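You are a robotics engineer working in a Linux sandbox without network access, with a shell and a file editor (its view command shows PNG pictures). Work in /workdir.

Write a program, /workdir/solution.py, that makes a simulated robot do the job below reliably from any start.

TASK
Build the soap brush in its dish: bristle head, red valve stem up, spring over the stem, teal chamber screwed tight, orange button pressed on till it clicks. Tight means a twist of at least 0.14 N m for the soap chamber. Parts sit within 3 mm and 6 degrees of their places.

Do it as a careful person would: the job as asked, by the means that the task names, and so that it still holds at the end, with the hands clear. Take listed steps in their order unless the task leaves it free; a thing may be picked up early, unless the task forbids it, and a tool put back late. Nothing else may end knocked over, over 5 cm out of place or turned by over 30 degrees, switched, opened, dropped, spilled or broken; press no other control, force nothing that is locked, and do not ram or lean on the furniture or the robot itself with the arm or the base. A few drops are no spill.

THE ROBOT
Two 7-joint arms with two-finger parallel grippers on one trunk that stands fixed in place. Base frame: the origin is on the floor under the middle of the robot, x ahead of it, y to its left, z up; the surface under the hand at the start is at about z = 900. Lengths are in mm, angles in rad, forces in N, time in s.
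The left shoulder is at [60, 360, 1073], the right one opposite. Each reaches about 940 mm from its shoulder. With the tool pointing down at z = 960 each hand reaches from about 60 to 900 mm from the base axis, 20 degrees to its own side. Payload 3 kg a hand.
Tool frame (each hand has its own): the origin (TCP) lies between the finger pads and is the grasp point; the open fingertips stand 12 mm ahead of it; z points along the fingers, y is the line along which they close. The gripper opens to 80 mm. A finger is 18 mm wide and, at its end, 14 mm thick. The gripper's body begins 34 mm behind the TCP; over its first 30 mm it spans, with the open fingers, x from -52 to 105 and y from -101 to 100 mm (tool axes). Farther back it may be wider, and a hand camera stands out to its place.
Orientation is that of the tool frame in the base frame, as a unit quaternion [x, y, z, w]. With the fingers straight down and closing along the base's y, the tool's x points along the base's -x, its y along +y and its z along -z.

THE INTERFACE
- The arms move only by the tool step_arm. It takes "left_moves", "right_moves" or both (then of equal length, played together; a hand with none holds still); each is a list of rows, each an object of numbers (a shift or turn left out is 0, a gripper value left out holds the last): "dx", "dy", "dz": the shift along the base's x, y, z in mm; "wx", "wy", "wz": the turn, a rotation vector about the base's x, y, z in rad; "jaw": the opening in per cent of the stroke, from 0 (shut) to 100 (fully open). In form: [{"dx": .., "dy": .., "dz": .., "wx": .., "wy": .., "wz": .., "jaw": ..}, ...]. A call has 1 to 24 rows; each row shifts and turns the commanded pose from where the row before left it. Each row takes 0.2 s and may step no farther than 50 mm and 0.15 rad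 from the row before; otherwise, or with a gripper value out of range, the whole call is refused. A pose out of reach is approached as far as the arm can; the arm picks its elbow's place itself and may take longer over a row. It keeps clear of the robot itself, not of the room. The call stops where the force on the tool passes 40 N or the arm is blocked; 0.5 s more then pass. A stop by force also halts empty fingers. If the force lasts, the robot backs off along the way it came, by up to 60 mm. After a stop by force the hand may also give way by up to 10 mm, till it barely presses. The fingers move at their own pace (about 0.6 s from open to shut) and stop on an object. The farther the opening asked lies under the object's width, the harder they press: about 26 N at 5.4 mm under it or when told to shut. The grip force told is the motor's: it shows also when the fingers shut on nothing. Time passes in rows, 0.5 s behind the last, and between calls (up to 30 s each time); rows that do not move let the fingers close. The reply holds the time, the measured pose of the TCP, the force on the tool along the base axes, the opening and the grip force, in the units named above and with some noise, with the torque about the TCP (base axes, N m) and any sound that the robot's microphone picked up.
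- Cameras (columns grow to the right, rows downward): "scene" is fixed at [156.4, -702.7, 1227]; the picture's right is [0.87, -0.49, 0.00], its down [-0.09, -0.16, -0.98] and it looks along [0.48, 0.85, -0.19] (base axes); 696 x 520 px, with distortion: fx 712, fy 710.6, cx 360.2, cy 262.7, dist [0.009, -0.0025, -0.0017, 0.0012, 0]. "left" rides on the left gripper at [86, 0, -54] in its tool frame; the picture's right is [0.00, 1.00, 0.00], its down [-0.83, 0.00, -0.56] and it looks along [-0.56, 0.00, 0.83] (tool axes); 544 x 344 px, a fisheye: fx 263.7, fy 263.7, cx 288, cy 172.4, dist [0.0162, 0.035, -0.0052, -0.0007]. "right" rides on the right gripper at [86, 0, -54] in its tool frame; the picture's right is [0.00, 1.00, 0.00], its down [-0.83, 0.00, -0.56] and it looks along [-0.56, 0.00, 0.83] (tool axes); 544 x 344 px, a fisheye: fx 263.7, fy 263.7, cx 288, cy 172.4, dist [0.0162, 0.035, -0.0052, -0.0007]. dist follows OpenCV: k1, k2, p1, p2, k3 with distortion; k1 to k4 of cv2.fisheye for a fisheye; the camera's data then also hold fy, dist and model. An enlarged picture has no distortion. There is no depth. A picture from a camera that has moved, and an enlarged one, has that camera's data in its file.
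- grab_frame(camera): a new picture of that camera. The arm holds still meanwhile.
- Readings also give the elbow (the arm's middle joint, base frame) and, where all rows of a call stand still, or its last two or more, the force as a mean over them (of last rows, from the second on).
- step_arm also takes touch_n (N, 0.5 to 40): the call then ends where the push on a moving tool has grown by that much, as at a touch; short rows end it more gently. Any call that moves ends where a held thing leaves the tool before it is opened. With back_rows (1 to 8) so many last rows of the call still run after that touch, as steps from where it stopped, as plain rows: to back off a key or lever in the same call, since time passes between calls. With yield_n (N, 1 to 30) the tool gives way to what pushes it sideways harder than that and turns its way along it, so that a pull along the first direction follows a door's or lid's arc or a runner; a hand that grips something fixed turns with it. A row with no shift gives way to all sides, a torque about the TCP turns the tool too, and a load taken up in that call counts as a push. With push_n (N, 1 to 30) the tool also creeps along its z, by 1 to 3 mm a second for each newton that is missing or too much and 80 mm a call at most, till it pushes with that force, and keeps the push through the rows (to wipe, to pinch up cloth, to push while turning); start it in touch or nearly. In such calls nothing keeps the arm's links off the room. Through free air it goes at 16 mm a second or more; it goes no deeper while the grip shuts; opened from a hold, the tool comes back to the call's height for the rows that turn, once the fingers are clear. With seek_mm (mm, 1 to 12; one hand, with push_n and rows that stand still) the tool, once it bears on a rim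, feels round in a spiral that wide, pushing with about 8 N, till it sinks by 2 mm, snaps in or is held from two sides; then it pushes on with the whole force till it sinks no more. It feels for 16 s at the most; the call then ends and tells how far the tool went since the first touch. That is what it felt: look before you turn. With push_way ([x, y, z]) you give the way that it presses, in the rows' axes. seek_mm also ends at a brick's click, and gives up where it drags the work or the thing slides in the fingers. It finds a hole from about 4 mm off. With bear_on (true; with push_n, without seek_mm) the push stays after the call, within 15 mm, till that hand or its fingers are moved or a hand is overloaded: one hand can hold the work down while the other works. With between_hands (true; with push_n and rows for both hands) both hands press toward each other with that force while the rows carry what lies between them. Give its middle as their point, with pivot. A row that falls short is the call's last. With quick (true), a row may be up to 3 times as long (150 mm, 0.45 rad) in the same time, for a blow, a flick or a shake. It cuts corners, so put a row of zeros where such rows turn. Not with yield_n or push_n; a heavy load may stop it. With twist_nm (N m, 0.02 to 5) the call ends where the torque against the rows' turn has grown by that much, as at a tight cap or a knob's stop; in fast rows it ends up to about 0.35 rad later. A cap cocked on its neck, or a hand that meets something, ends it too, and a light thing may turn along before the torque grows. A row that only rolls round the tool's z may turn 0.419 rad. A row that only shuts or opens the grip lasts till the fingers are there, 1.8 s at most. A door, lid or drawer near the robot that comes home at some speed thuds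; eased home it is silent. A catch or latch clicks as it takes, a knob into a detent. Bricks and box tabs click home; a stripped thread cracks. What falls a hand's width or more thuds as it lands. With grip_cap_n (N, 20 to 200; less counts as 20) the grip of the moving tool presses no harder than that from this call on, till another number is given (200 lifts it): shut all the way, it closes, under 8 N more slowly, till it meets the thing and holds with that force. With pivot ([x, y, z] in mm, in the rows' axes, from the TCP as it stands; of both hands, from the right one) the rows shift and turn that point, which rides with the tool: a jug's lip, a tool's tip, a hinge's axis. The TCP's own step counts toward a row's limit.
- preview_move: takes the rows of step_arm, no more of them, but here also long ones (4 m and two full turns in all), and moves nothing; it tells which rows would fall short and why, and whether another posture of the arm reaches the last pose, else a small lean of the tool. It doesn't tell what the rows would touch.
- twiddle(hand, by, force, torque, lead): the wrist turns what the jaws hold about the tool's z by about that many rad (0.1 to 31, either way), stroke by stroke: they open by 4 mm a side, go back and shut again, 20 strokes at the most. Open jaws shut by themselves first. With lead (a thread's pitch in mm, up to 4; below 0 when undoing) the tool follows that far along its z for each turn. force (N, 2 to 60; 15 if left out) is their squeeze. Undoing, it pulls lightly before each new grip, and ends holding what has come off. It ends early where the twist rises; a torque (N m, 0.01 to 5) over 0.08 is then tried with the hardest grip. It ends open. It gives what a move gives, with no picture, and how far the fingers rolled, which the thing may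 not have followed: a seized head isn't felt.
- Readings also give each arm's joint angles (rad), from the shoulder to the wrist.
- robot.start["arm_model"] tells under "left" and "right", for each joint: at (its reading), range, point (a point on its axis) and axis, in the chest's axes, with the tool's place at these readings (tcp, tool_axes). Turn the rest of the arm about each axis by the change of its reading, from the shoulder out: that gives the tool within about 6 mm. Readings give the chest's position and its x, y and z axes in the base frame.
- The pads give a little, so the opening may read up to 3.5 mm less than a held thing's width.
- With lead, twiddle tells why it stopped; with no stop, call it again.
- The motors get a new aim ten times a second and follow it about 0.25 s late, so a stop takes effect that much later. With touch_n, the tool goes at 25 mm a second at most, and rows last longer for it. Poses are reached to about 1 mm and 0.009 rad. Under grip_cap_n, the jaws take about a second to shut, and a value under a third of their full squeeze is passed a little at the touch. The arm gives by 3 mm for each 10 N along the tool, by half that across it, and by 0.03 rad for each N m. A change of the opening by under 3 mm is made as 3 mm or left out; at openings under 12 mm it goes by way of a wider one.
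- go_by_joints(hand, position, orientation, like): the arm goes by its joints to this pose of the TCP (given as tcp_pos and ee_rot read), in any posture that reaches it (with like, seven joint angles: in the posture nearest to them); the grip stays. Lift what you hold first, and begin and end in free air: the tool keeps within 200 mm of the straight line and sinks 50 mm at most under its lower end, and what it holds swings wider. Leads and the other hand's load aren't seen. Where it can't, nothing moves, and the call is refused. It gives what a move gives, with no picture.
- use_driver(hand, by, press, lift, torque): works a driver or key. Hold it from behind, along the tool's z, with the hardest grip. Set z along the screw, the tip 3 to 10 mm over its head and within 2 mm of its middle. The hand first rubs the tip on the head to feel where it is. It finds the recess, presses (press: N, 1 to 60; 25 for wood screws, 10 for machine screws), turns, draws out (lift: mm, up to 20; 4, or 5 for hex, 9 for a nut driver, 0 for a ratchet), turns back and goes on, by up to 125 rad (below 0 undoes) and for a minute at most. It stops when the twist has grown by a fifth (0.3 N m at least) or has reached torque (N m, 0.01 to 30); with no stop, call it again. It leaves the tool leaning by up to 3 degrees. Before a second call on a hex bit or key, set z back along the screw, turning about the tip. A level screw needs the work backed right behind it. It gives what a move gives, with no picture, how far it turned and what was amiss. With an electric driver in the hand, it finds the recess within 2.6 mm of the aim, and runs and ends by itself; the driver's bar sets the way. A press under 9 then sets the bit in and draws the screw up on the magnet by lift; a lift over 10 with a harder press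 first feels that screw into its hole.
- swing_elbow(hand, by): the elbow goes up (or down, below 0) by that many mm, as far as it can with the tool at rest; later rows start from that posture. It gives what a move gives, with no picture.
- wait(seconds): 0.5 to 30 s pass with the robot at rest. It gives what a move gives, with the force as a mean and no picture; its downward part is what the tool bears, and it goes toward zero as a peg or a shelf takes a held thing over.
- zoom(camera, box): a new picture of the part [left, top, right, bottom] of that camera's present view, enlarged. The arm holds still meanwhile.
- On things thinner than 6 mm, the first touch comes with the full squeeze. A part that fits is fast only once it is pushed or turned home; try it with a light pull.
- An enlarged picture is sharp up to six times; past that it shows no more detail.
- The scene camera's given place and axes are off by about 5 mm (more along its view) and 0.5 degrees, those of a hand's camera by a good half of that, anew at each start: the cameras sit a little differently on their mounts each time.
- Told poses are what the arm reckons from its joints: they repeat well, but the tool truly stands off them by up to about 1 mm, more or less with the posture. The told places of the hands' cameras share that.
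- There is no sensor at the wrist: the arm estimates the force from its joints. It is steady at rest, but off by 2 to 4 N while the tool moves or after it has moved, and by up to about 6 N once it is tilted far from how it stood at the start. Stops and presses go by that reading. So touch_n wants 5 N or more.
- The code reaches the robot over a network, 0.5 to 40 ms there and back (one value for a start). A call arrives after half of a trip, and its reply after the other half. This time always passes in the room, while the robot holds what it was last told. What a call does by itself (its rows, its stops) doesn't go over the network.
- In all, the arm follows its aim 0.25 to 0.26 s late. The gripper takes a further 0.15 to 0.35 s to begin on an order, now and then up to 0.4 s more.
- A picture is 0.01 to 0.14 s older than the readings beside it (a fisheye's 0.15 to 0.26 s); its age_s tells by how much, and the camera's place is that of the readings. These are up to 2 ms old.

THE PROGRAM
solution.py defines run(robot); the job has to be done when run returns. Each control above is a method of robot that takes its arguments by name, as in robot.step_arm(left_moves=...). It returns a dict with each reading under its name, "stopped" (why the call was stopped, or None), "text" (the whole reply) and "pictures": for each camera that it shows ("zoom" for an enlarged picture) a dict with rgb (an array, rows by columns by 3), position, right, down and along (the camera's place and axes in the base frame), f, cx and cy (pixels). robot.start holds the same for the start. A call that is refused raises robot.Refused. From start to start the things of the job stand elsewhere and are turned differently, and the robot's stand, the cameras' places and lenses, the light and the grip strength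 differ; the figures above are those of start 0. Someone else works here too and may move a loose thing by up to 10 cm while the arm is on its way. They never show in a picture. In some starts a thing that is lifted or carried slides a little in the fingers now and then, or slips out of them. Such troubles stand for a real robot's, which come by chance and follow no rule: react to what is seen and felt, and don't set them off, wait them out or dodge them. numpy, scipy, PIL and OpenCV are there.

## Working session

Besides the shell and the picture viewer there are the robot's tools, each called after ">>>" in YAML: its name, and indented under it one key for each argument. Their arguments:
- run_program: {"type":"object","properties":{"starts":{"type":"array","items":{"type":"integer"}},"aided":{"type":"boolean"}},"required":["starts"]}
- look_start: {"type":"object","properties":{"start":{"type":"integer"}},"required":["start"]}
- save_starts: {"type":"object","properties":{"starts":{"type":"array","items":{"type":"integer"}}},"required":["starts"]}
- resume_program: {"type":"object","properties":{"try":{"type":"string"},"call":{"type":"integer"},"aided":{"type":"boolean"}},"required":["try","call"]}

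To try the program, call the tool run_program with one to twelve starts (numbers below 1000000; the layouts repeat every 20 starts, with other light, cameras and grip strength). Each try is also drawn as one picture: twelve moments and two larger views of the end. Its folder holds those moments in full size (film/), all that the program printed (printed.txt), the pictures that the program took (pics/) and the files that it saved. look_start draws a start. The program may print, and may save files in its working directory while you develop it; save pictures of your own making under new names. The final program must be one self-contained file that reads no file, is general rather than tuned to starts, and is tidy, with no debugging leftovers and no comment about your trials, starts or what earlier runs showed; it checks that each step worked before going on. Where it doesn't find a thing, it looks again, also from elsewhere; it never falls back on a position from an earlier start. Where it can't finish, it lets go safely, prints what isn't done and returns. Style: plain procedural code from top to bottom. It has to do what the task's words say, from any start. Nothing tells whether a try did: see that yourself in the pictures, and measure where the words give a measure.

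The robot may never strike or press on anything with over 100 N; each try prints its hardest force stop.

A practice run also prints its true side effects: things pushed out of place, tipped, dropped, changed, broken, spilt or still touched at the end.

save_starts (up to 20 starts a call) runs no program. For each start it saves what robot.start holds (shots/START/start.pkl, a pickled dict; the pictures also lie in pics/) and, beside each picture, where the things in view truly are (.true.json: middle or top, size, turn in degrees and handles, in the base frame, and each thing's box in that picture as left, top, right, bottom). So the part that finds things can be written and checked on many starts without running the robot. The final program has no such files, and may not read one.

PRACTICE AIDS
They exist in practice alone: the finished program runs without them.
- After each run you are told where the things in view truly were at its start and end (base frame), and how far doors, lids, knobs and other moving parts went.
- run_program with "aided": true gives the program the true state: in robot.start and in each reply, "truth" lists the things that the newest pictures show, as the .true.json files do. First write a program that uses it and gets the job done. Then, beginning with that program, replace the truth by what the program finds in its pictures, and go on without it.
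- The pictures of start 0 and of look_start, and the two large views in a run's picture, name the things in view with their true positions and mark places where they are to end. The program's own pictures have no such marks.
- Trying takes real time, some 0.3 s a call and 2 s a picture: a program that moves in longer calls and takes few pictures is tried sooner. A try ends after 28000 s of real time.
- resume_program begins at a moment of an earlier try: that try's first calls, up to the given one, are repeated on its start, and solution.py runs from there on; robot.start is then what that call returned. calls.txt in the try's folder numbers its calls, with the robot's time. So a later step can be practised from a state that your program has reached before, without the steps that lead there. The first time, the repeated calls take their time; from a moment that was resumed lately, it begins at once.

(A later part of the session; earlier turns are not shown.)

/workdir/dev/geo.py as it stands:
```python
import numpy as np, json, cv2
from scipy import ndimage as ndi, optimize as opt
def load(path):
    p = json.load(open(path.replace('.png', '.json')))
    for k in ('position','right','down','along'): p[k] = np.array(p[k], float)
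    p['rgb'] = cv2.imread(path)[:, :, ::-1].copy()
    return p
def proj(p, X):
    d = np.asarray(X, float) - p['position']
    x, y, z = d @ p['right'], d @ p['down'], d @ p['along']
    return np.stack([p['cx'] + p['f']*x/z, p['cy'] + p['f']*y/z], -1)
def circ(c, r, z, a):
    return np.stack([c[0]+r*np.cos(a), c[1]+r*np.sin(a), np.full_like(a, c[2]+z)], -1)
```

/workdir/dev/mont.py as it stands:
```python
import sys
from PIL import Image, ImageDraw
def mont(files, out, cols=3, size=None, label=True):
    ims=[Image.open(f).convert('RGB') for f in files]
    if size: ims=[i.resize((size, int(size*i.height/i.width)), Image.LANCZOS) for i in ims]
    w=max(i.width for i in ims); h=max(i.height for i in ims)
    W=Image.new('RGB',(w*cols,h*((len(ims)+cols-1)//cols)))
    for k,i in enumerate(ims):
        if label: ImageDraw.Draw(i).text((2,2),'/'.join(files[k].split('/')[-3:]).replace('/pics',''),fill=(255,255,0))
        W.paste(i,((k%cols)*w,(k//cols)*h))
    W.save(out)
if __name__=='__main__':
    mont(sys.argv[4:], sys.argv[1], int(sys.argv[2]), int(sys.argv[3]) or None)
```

View /tmp/a.png

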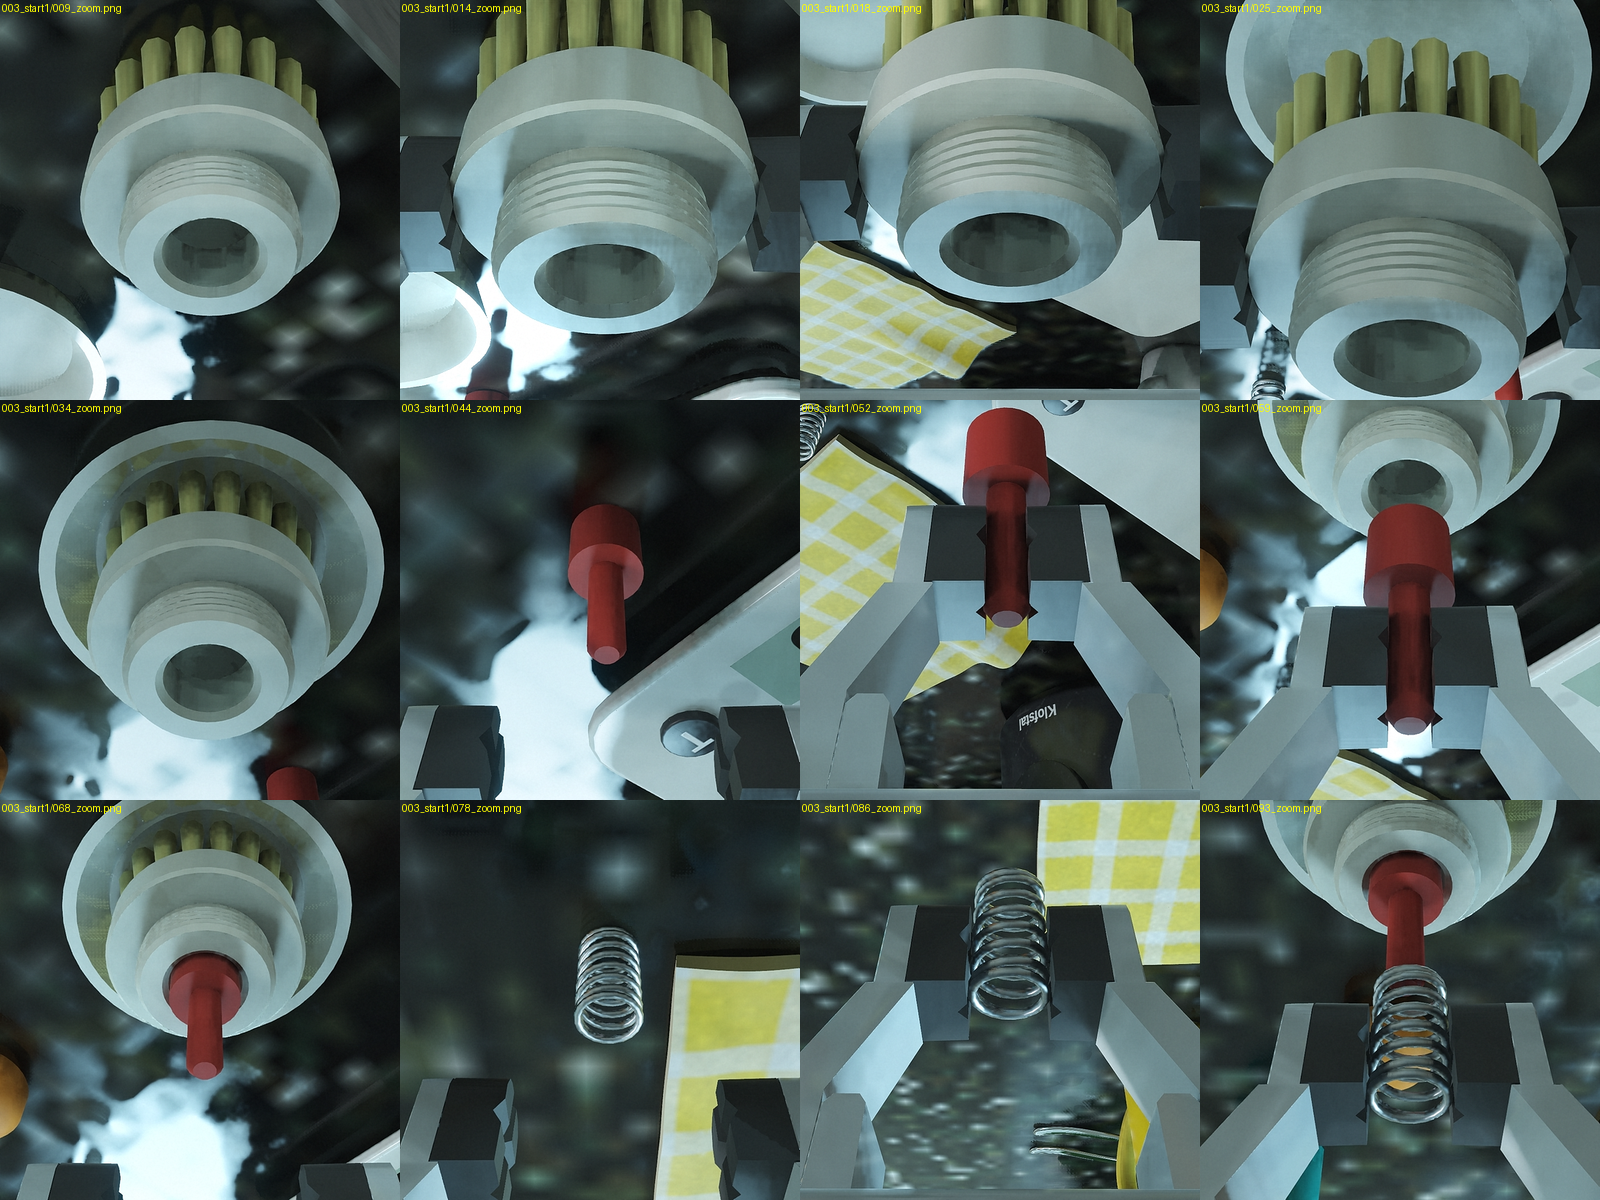

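View /tmp/b.png

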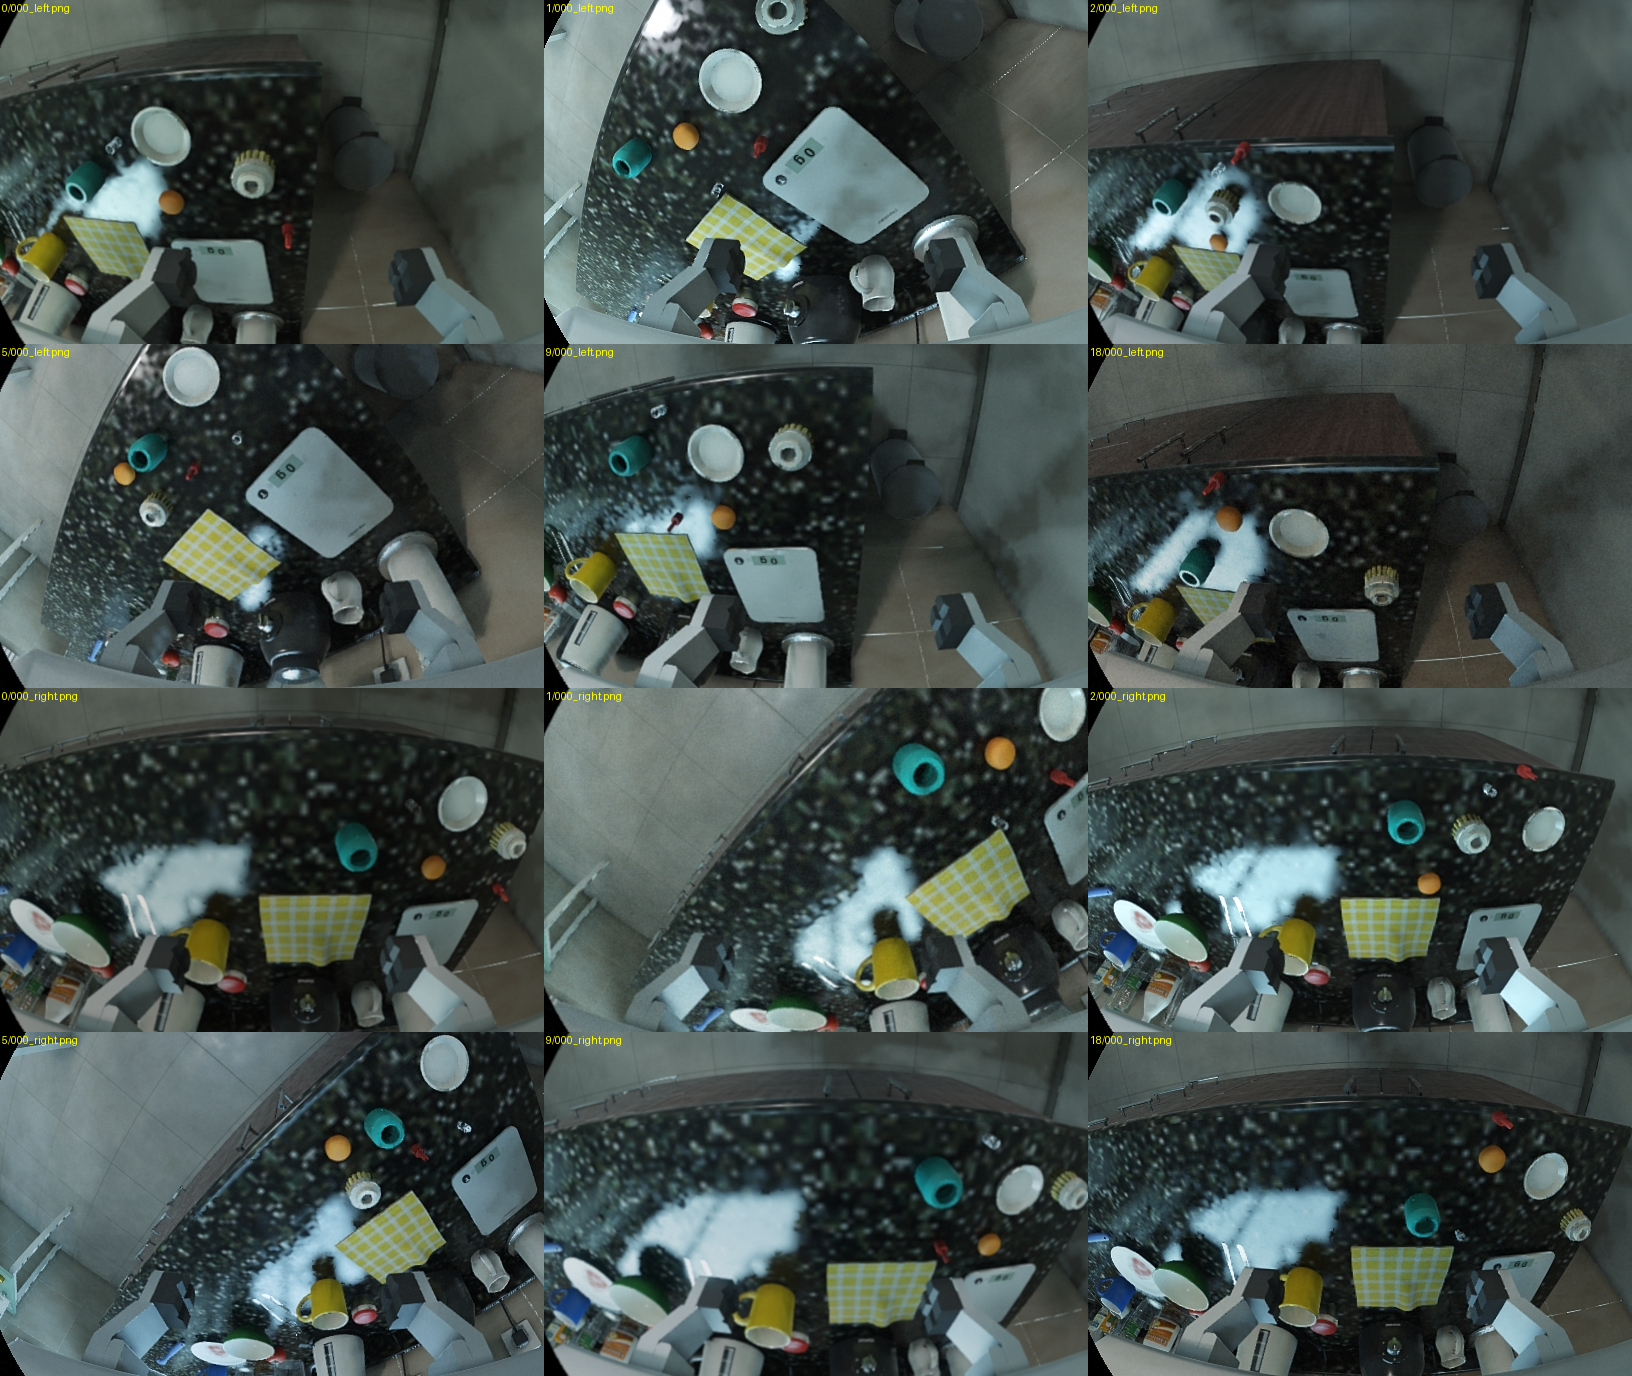

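```bash
cd /workdir && P=runs/002_start1/pics; python3 dev/mont.py /tmp/a.png 4 450 $P/001_zoom.png $P/002_zoom.png $P/003_zoom.png $P/004_zoom.png $P/005_zoom.png $P/006_zoom.png $P/010_zoom.png $P/013_zoom.png $P/017_zoom.png $P/020_zoom.png $P/023_zoom.png $P/026_zoom.png
```

```text
(no output)
```

View /tmp/a.png

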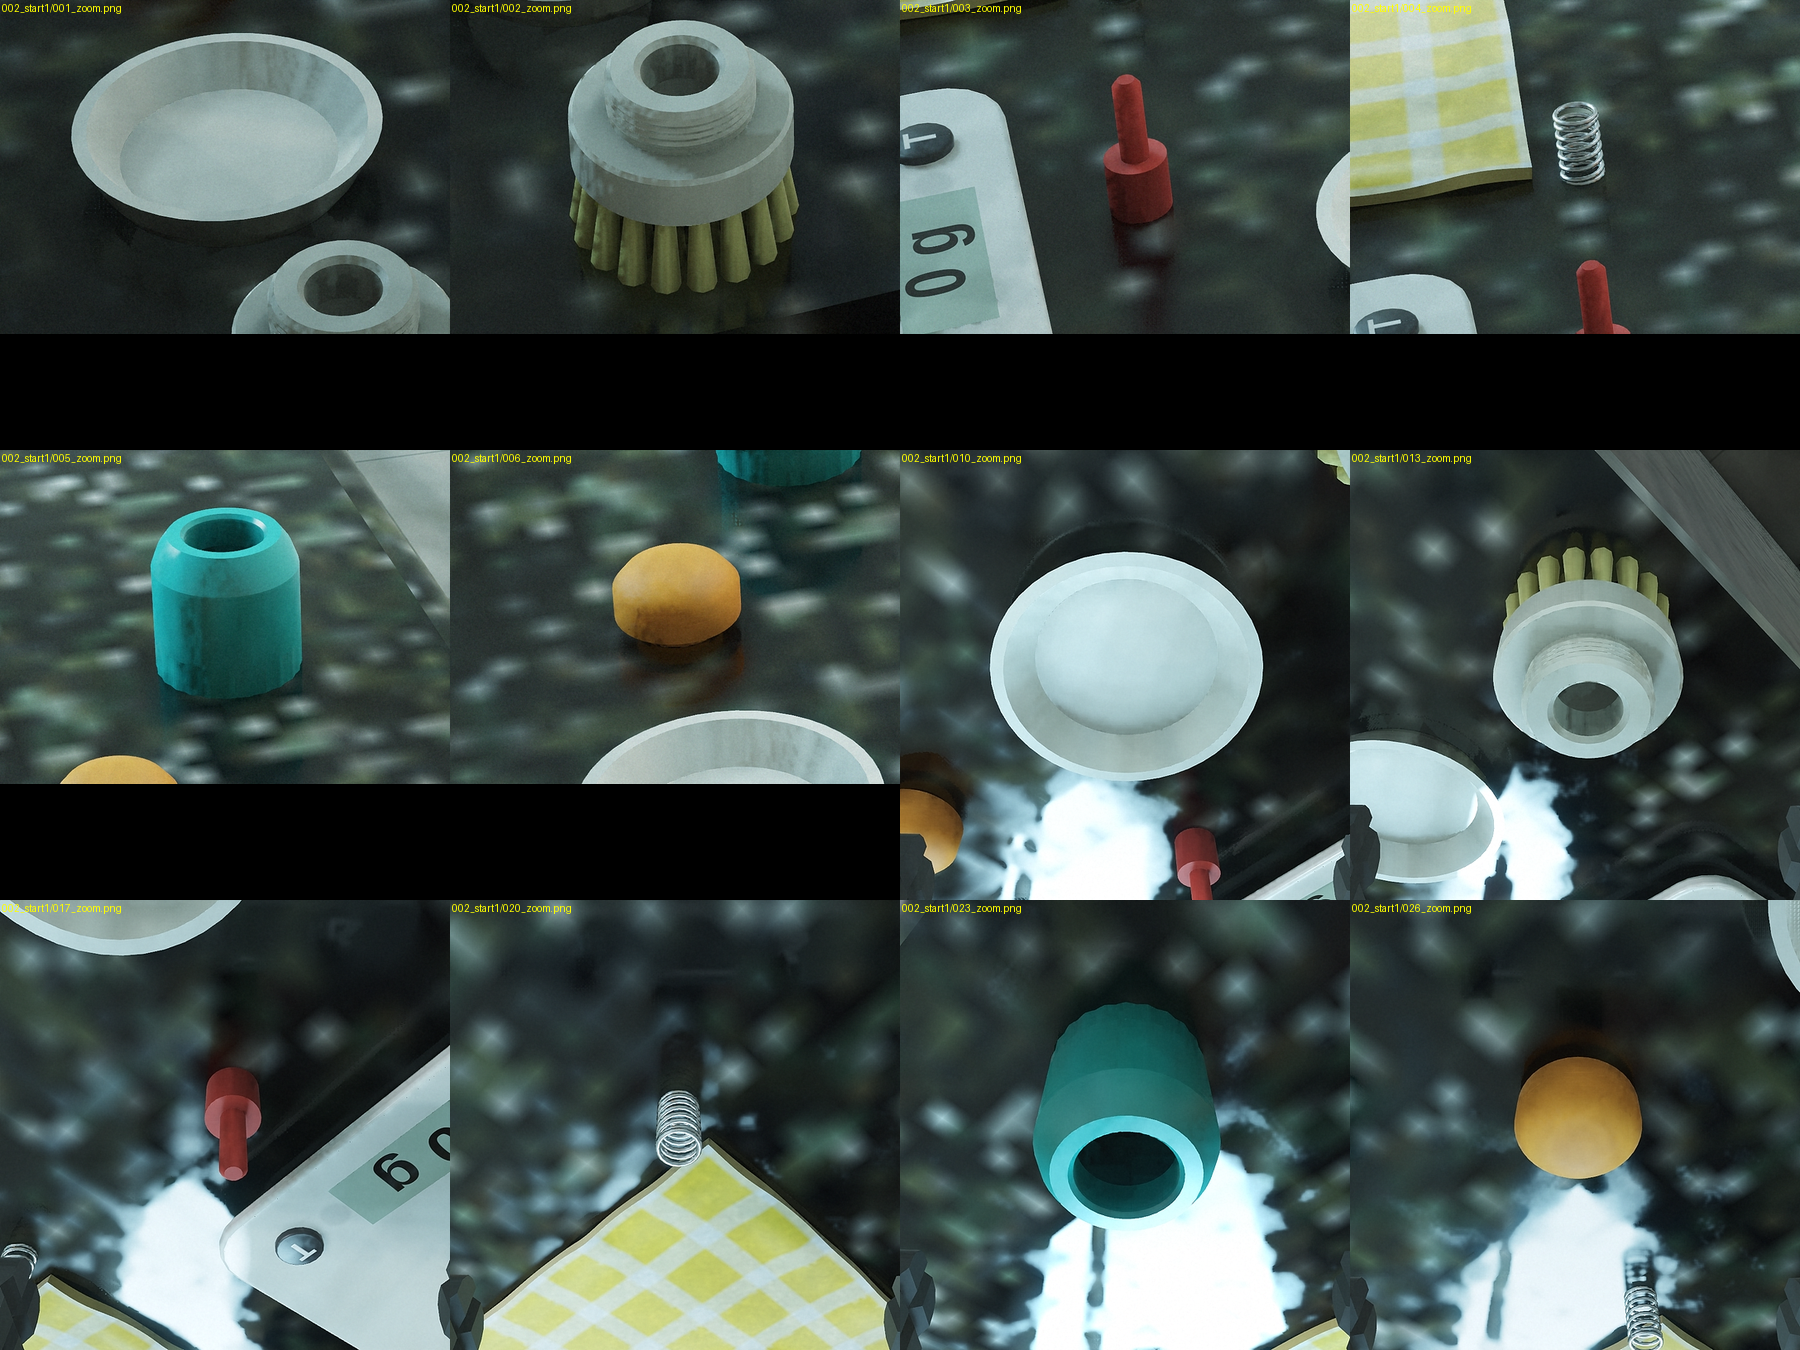

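```bash
cd /workdir && cat > dev/t_edge.py <<'EOF'
import numpy as np, cv2, sys
sys.path.insert(0,'dev')
from geo import load
def slopes(img, s):
    b = cv2.GaussianBlur(img,(0,0),s)
    return cv2.Sobel(b,cv2.CV_32F,1,0,ksize=3)/8, cv2.Sobel(b,cv2.CV_32F,0,1,ksize=3)/8
def field(rgb):
    img = np.sqrt(rgb.astype(np.float32)+6)
    gx,gy = slopes(img,0.9); cx,cy = slopes(img,2.5)
    m = np.sqrt((gx*gx+gy*gy).sum(2)); c = np.sqrt((cx*cx+cy*cy).sum(2))
    t = ((gx+1j*gy)**2).sum(2)
    th = np.angle(t)/2
    H,W = m.shape
    u,v = np.meshgrid(np.arange(W,dtype=np.float32),np.arange(H,dtype=np.float32))
    du,dv = np.cos(th).astype(np.float32), np.sin(th).astype(np.float32)
    peak = (m>=cv2.remap(m,u+du,v+dv,cv2.INTER_LINEAR))&(m>cv2.remap(m,u-du,v-dv,cv2.INTER_LINEAR))
    s = np.maximum(m-1.25*c,0)
    n = np.percentile(s[peak],50)
    print('noise',n, np.percentile(s[peak],[25,75,90]))
    w = s*s/(s*s+(3*n+0.01)**2)*peak
    return w
out=[]
for f in sys.argv[1:]:
    p=load(f); w=field(p['rgb']); out.append(np.vstack([p['rgb'][:,:,::-1],np.dstack([(w*255).astype(np.uint8)]*3)]))
cv2.imwrite('/tmp/a.png',np.hstack(out))
EOF
P=runs/002_start1/pics; python3 dev/t_edge.py $P/013_zoom.png $P/023_zoom.png runs/003_start1/pics/093_zoom.png
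```

```text
noise 0.030678246 [0.00550357 0.06785228 0.18799568]
noise 0.01820935 [0.00225983 0.04415791 0.08153847]
noise 0.031248268 [0.00927425 0.06355883 0.45452541]
```

View /tmp/a.png

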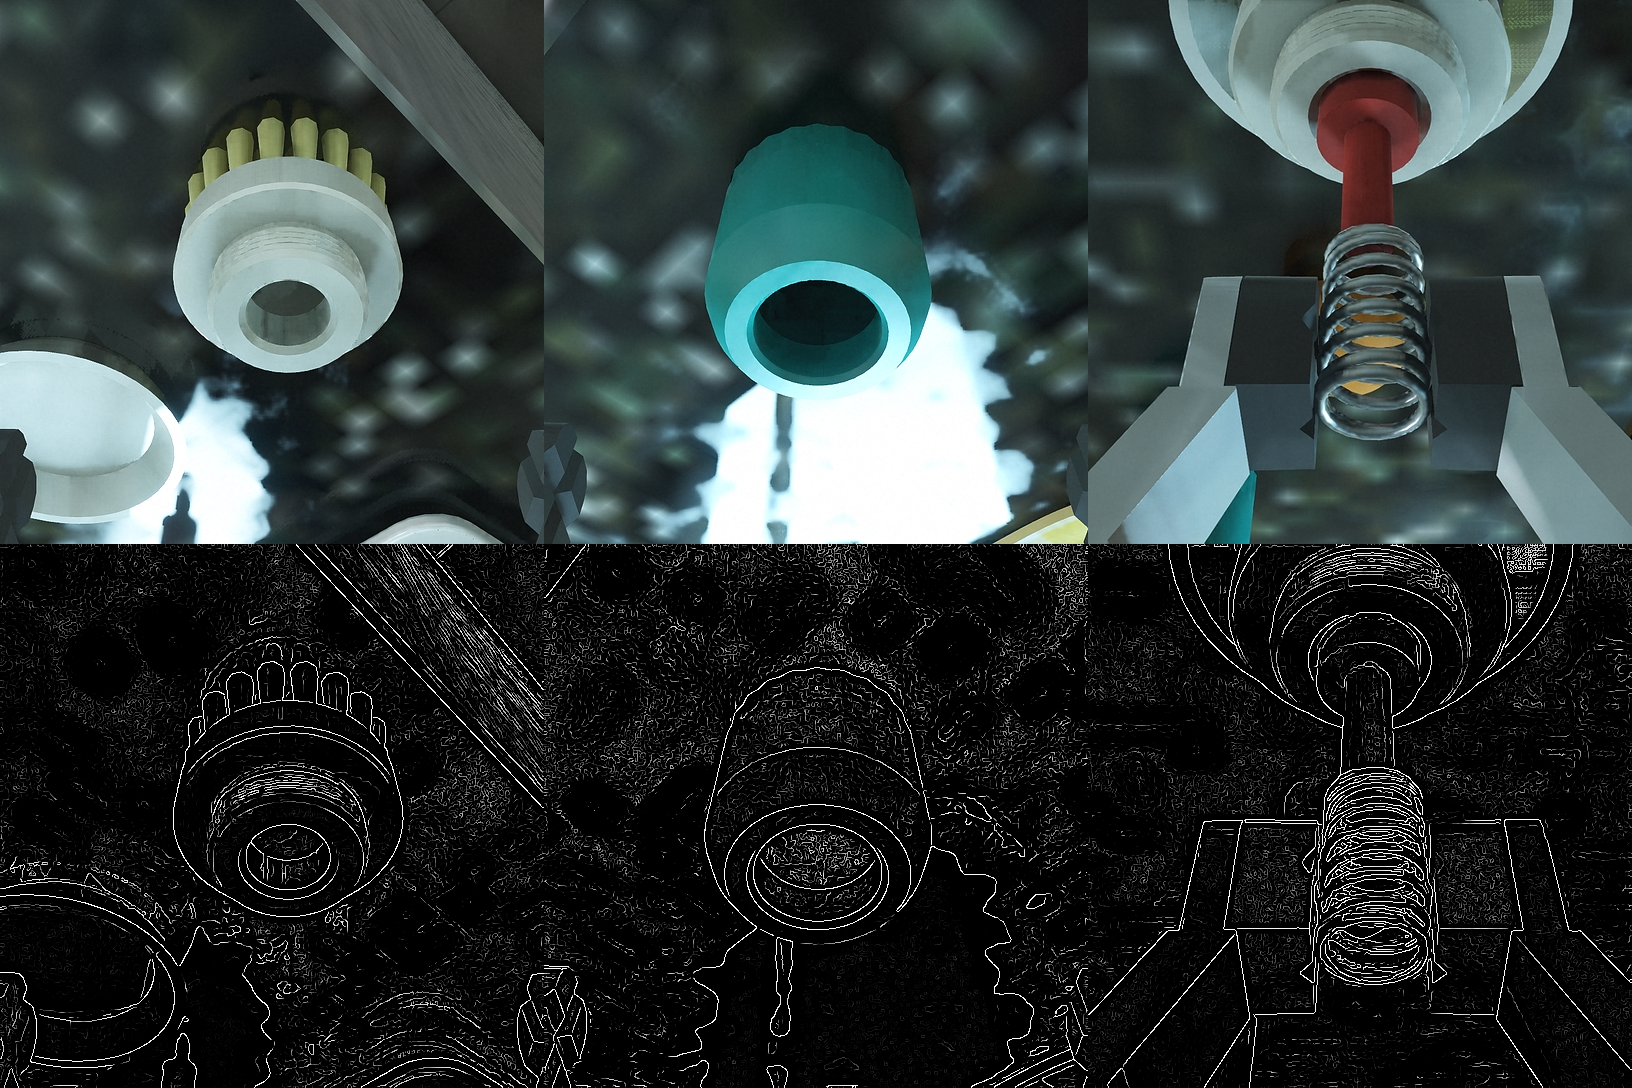

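```bash
cd /workdir && cat > dev/collect.py <<'EOF'
import numpy as np, json
from scipy.spatial.transform import Rotation as Rot
TABLE = 900.0
SIDE = {'left': 1, 'right': -1}
DOWN = Rot.from_quat([0, 1, 0, 0])
now, aim = {}, {}
def call(name, **kw):
    reply = getattr(now['robot'], name)(**kw)
    now.update(reply); return reply
def tool_turn(yaw, pitch=0.0):
    return Rot.from_euler('ZY', [yaw, -pitch]) * DOWN
def bearing(hand, p):
    return np.arctan2(p[1] - 360 * SIDE[hand], p[0] - 60)
def wrist_yaw(hand, p, turn):
    y = turn.apply([0, 1, 0])
    middle = bearing(hand, p) - SIDE[hand] * np.radians(45)
    return middle + (np.arctan2(-y[0], y[1]) - middle + np.pi) % (2 * np.pi) - np.pi
def rows_to(hand, p, turn, step=35):
    p0, turn0 = aim[hand]
    yaw0, yaw1 = wrist_yaw(hand, p0, turn0), wrist_yaw(hand, p, turn)
    lean0, lean1 = Rot.from_euler('z', -yaw0) * turn0, Rot.from_euler('z', -yaw1) * turn
    lean = (lean1 * lean0.inv()).as_rotvec()
    n = int(np.ceil(max(1, np.linalg.norm(p - p0) / step, np.hypot(yaw1 - yaw0, np.linalg.norm(lean)) / 0.14)))
    turns = [Rot.from_euler('z', yaw0 + t * (yaw1 - yaw0)) * Rot.from_rotvec(t * lean) * lean0 for t in np.linspace(0, 1, n + 1)]
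    return [dict(zip(('dx', 'dy', 'dz', 'wx', 'wy', 'wz'), map(float, [*(p - p0) / n, *(b * a.inv()).as_rotvec()]))) for a, b in zip(turns, turns[1:])]
def move(hand, p, turn, **kw):
    p = np.array(p, float)
    rows = rows_to(hand, p, turn) + [{}, {}]
    for k in range(0, len(rows), 24):
        r = call('step_arm', **{hand + '_moves': rows[k:k + 24]}, **kw)
    err = np.array(r[hand + '_tcp_pos']) - p
    print(hand, p.round(0), 'err', err.round(1), np.degrees((Rot.from_quat(r[hand + '_ee_rot']) * turn.inv()).as_rotvec()).round(1), r['stopped'], r['clock'], r[hand+'_joint angles'])
    aim[hand] = (p, turn)
    if np.linalg.norm(err) > 3: aim[hand] = (np.array(r[hand + '_tcp_pos']), Rot.from_quat(r[hand + '_ee_rot']))
MOUNT = np.array([[0, 1, 0], [-0.8290, 0, -0.5592], [-0.5592, 0, 0.8290]])
log = []
def shot(hand, X, half, tag):
    p, turn = aim[hand]; w = now['robot'].start['pictures'][hand]
    x, y, z = MOUNT @ (turn.inv().apply(np.array(X) - p) - [86, 0, -54])
    r = np.hypot(x, y); th = np.arctan2(r, z)
    u, v = w['cx'] + w['f'] * th * x / r, w['cy'] + w['f'] * th * y / r
    u = np.clip(u, half, 544 - half); v = np.clip(v, half, 344 - half)
    r = call('zoom', camera=hand, box=[int(u - half), int(v - half), int(u - half) + 2*half, int(v - half) + 2*half])
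    log.append(dict(tag=tag, hand=hand, position=list(map(float, r['pictures']['zoom']['position'])), opening=now[hand + '_opening']))
def use(hand):
    other = 'left' if hand == 'right' else 'right'
    park = np.array([380, 420 * SIDE[other], 1220.])
    if np.linalg.norm(aim[other][0] - park) > 5:
        move(other, [*aim[other][0][:2], max(1100, aim[other][0][2])], aim[other][1])
        move(other, park, tool_turn(0))
def run(robot):
    now.update(robot.start, robot=robot)
    print({k: v for k, v in robot.start['pictures']['left'].items() if k != 'rgb'})
    for h in SIDE: aim[h] = (np.array(now[h + '_tcp_pos']), Rot.from_quat(now[h + '_ee_rot']))
    T = {t['name']: t for t in now['truth']}
    for y in (200, 0, -200):
        h = 'left' if y >= 0 else 'right'
        use(h)
        for x in (360, 560, 760):
            yaw = bearing(h, (x, y)); d = np.array([np.cos(yaw), np.sin(yaw), 0])
            move(h, np.array([x, y, 1100.]) - 60 * d, tool_turn(yaw))
            shot(h, [x, y, 920], 120, 'survey')
            T.update({t['name']: t for t in now['truth']})
    names = dict(dish='brush dish', head='bristle head', valve='brush valve', spring='valve spring', chamber='soap chamber', button='push button')
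    h = 'left' if T['brush dish']['centre'][1] > -20 else 'right'
    use(h)
    for n, m in names.items():
        c = np.array(T[m]['centre'], float)
        if np.hypot(c[0] - 60, c[1] - 360 * SIDE[h]) > 770: continue
        az = bearing(h, c)
        for dy, z, back in ((-80, 1040, 0), (-20, 985, 0), (40, 985, 40), (80, 1000, -15)):
            yaw = az + SIDE[h] * np.radians(dy - 20); d = np.array([np.cos(yaw), np.sin(yaw), 0])
            move(h, np.array([*c[:2], z]) - back * d, tool_turn(yaw))
            shot(h, c, 90, n)
            T.update({t['name']: t for t in now['truth']})
            log[-1]['centre'] = T[m]['centre']; log[-1]['yaw'] = T[m]['yaw']
        move(h, [*c[:2], 1040], aim[h][1])
    json.dump(dict(log=log, truth={n: T[m]['centre'] for n, m in names.items()}), open('log.json', 'w'))
EOF
cp dev/collect.py solution.py
```

```text
(no output)
```

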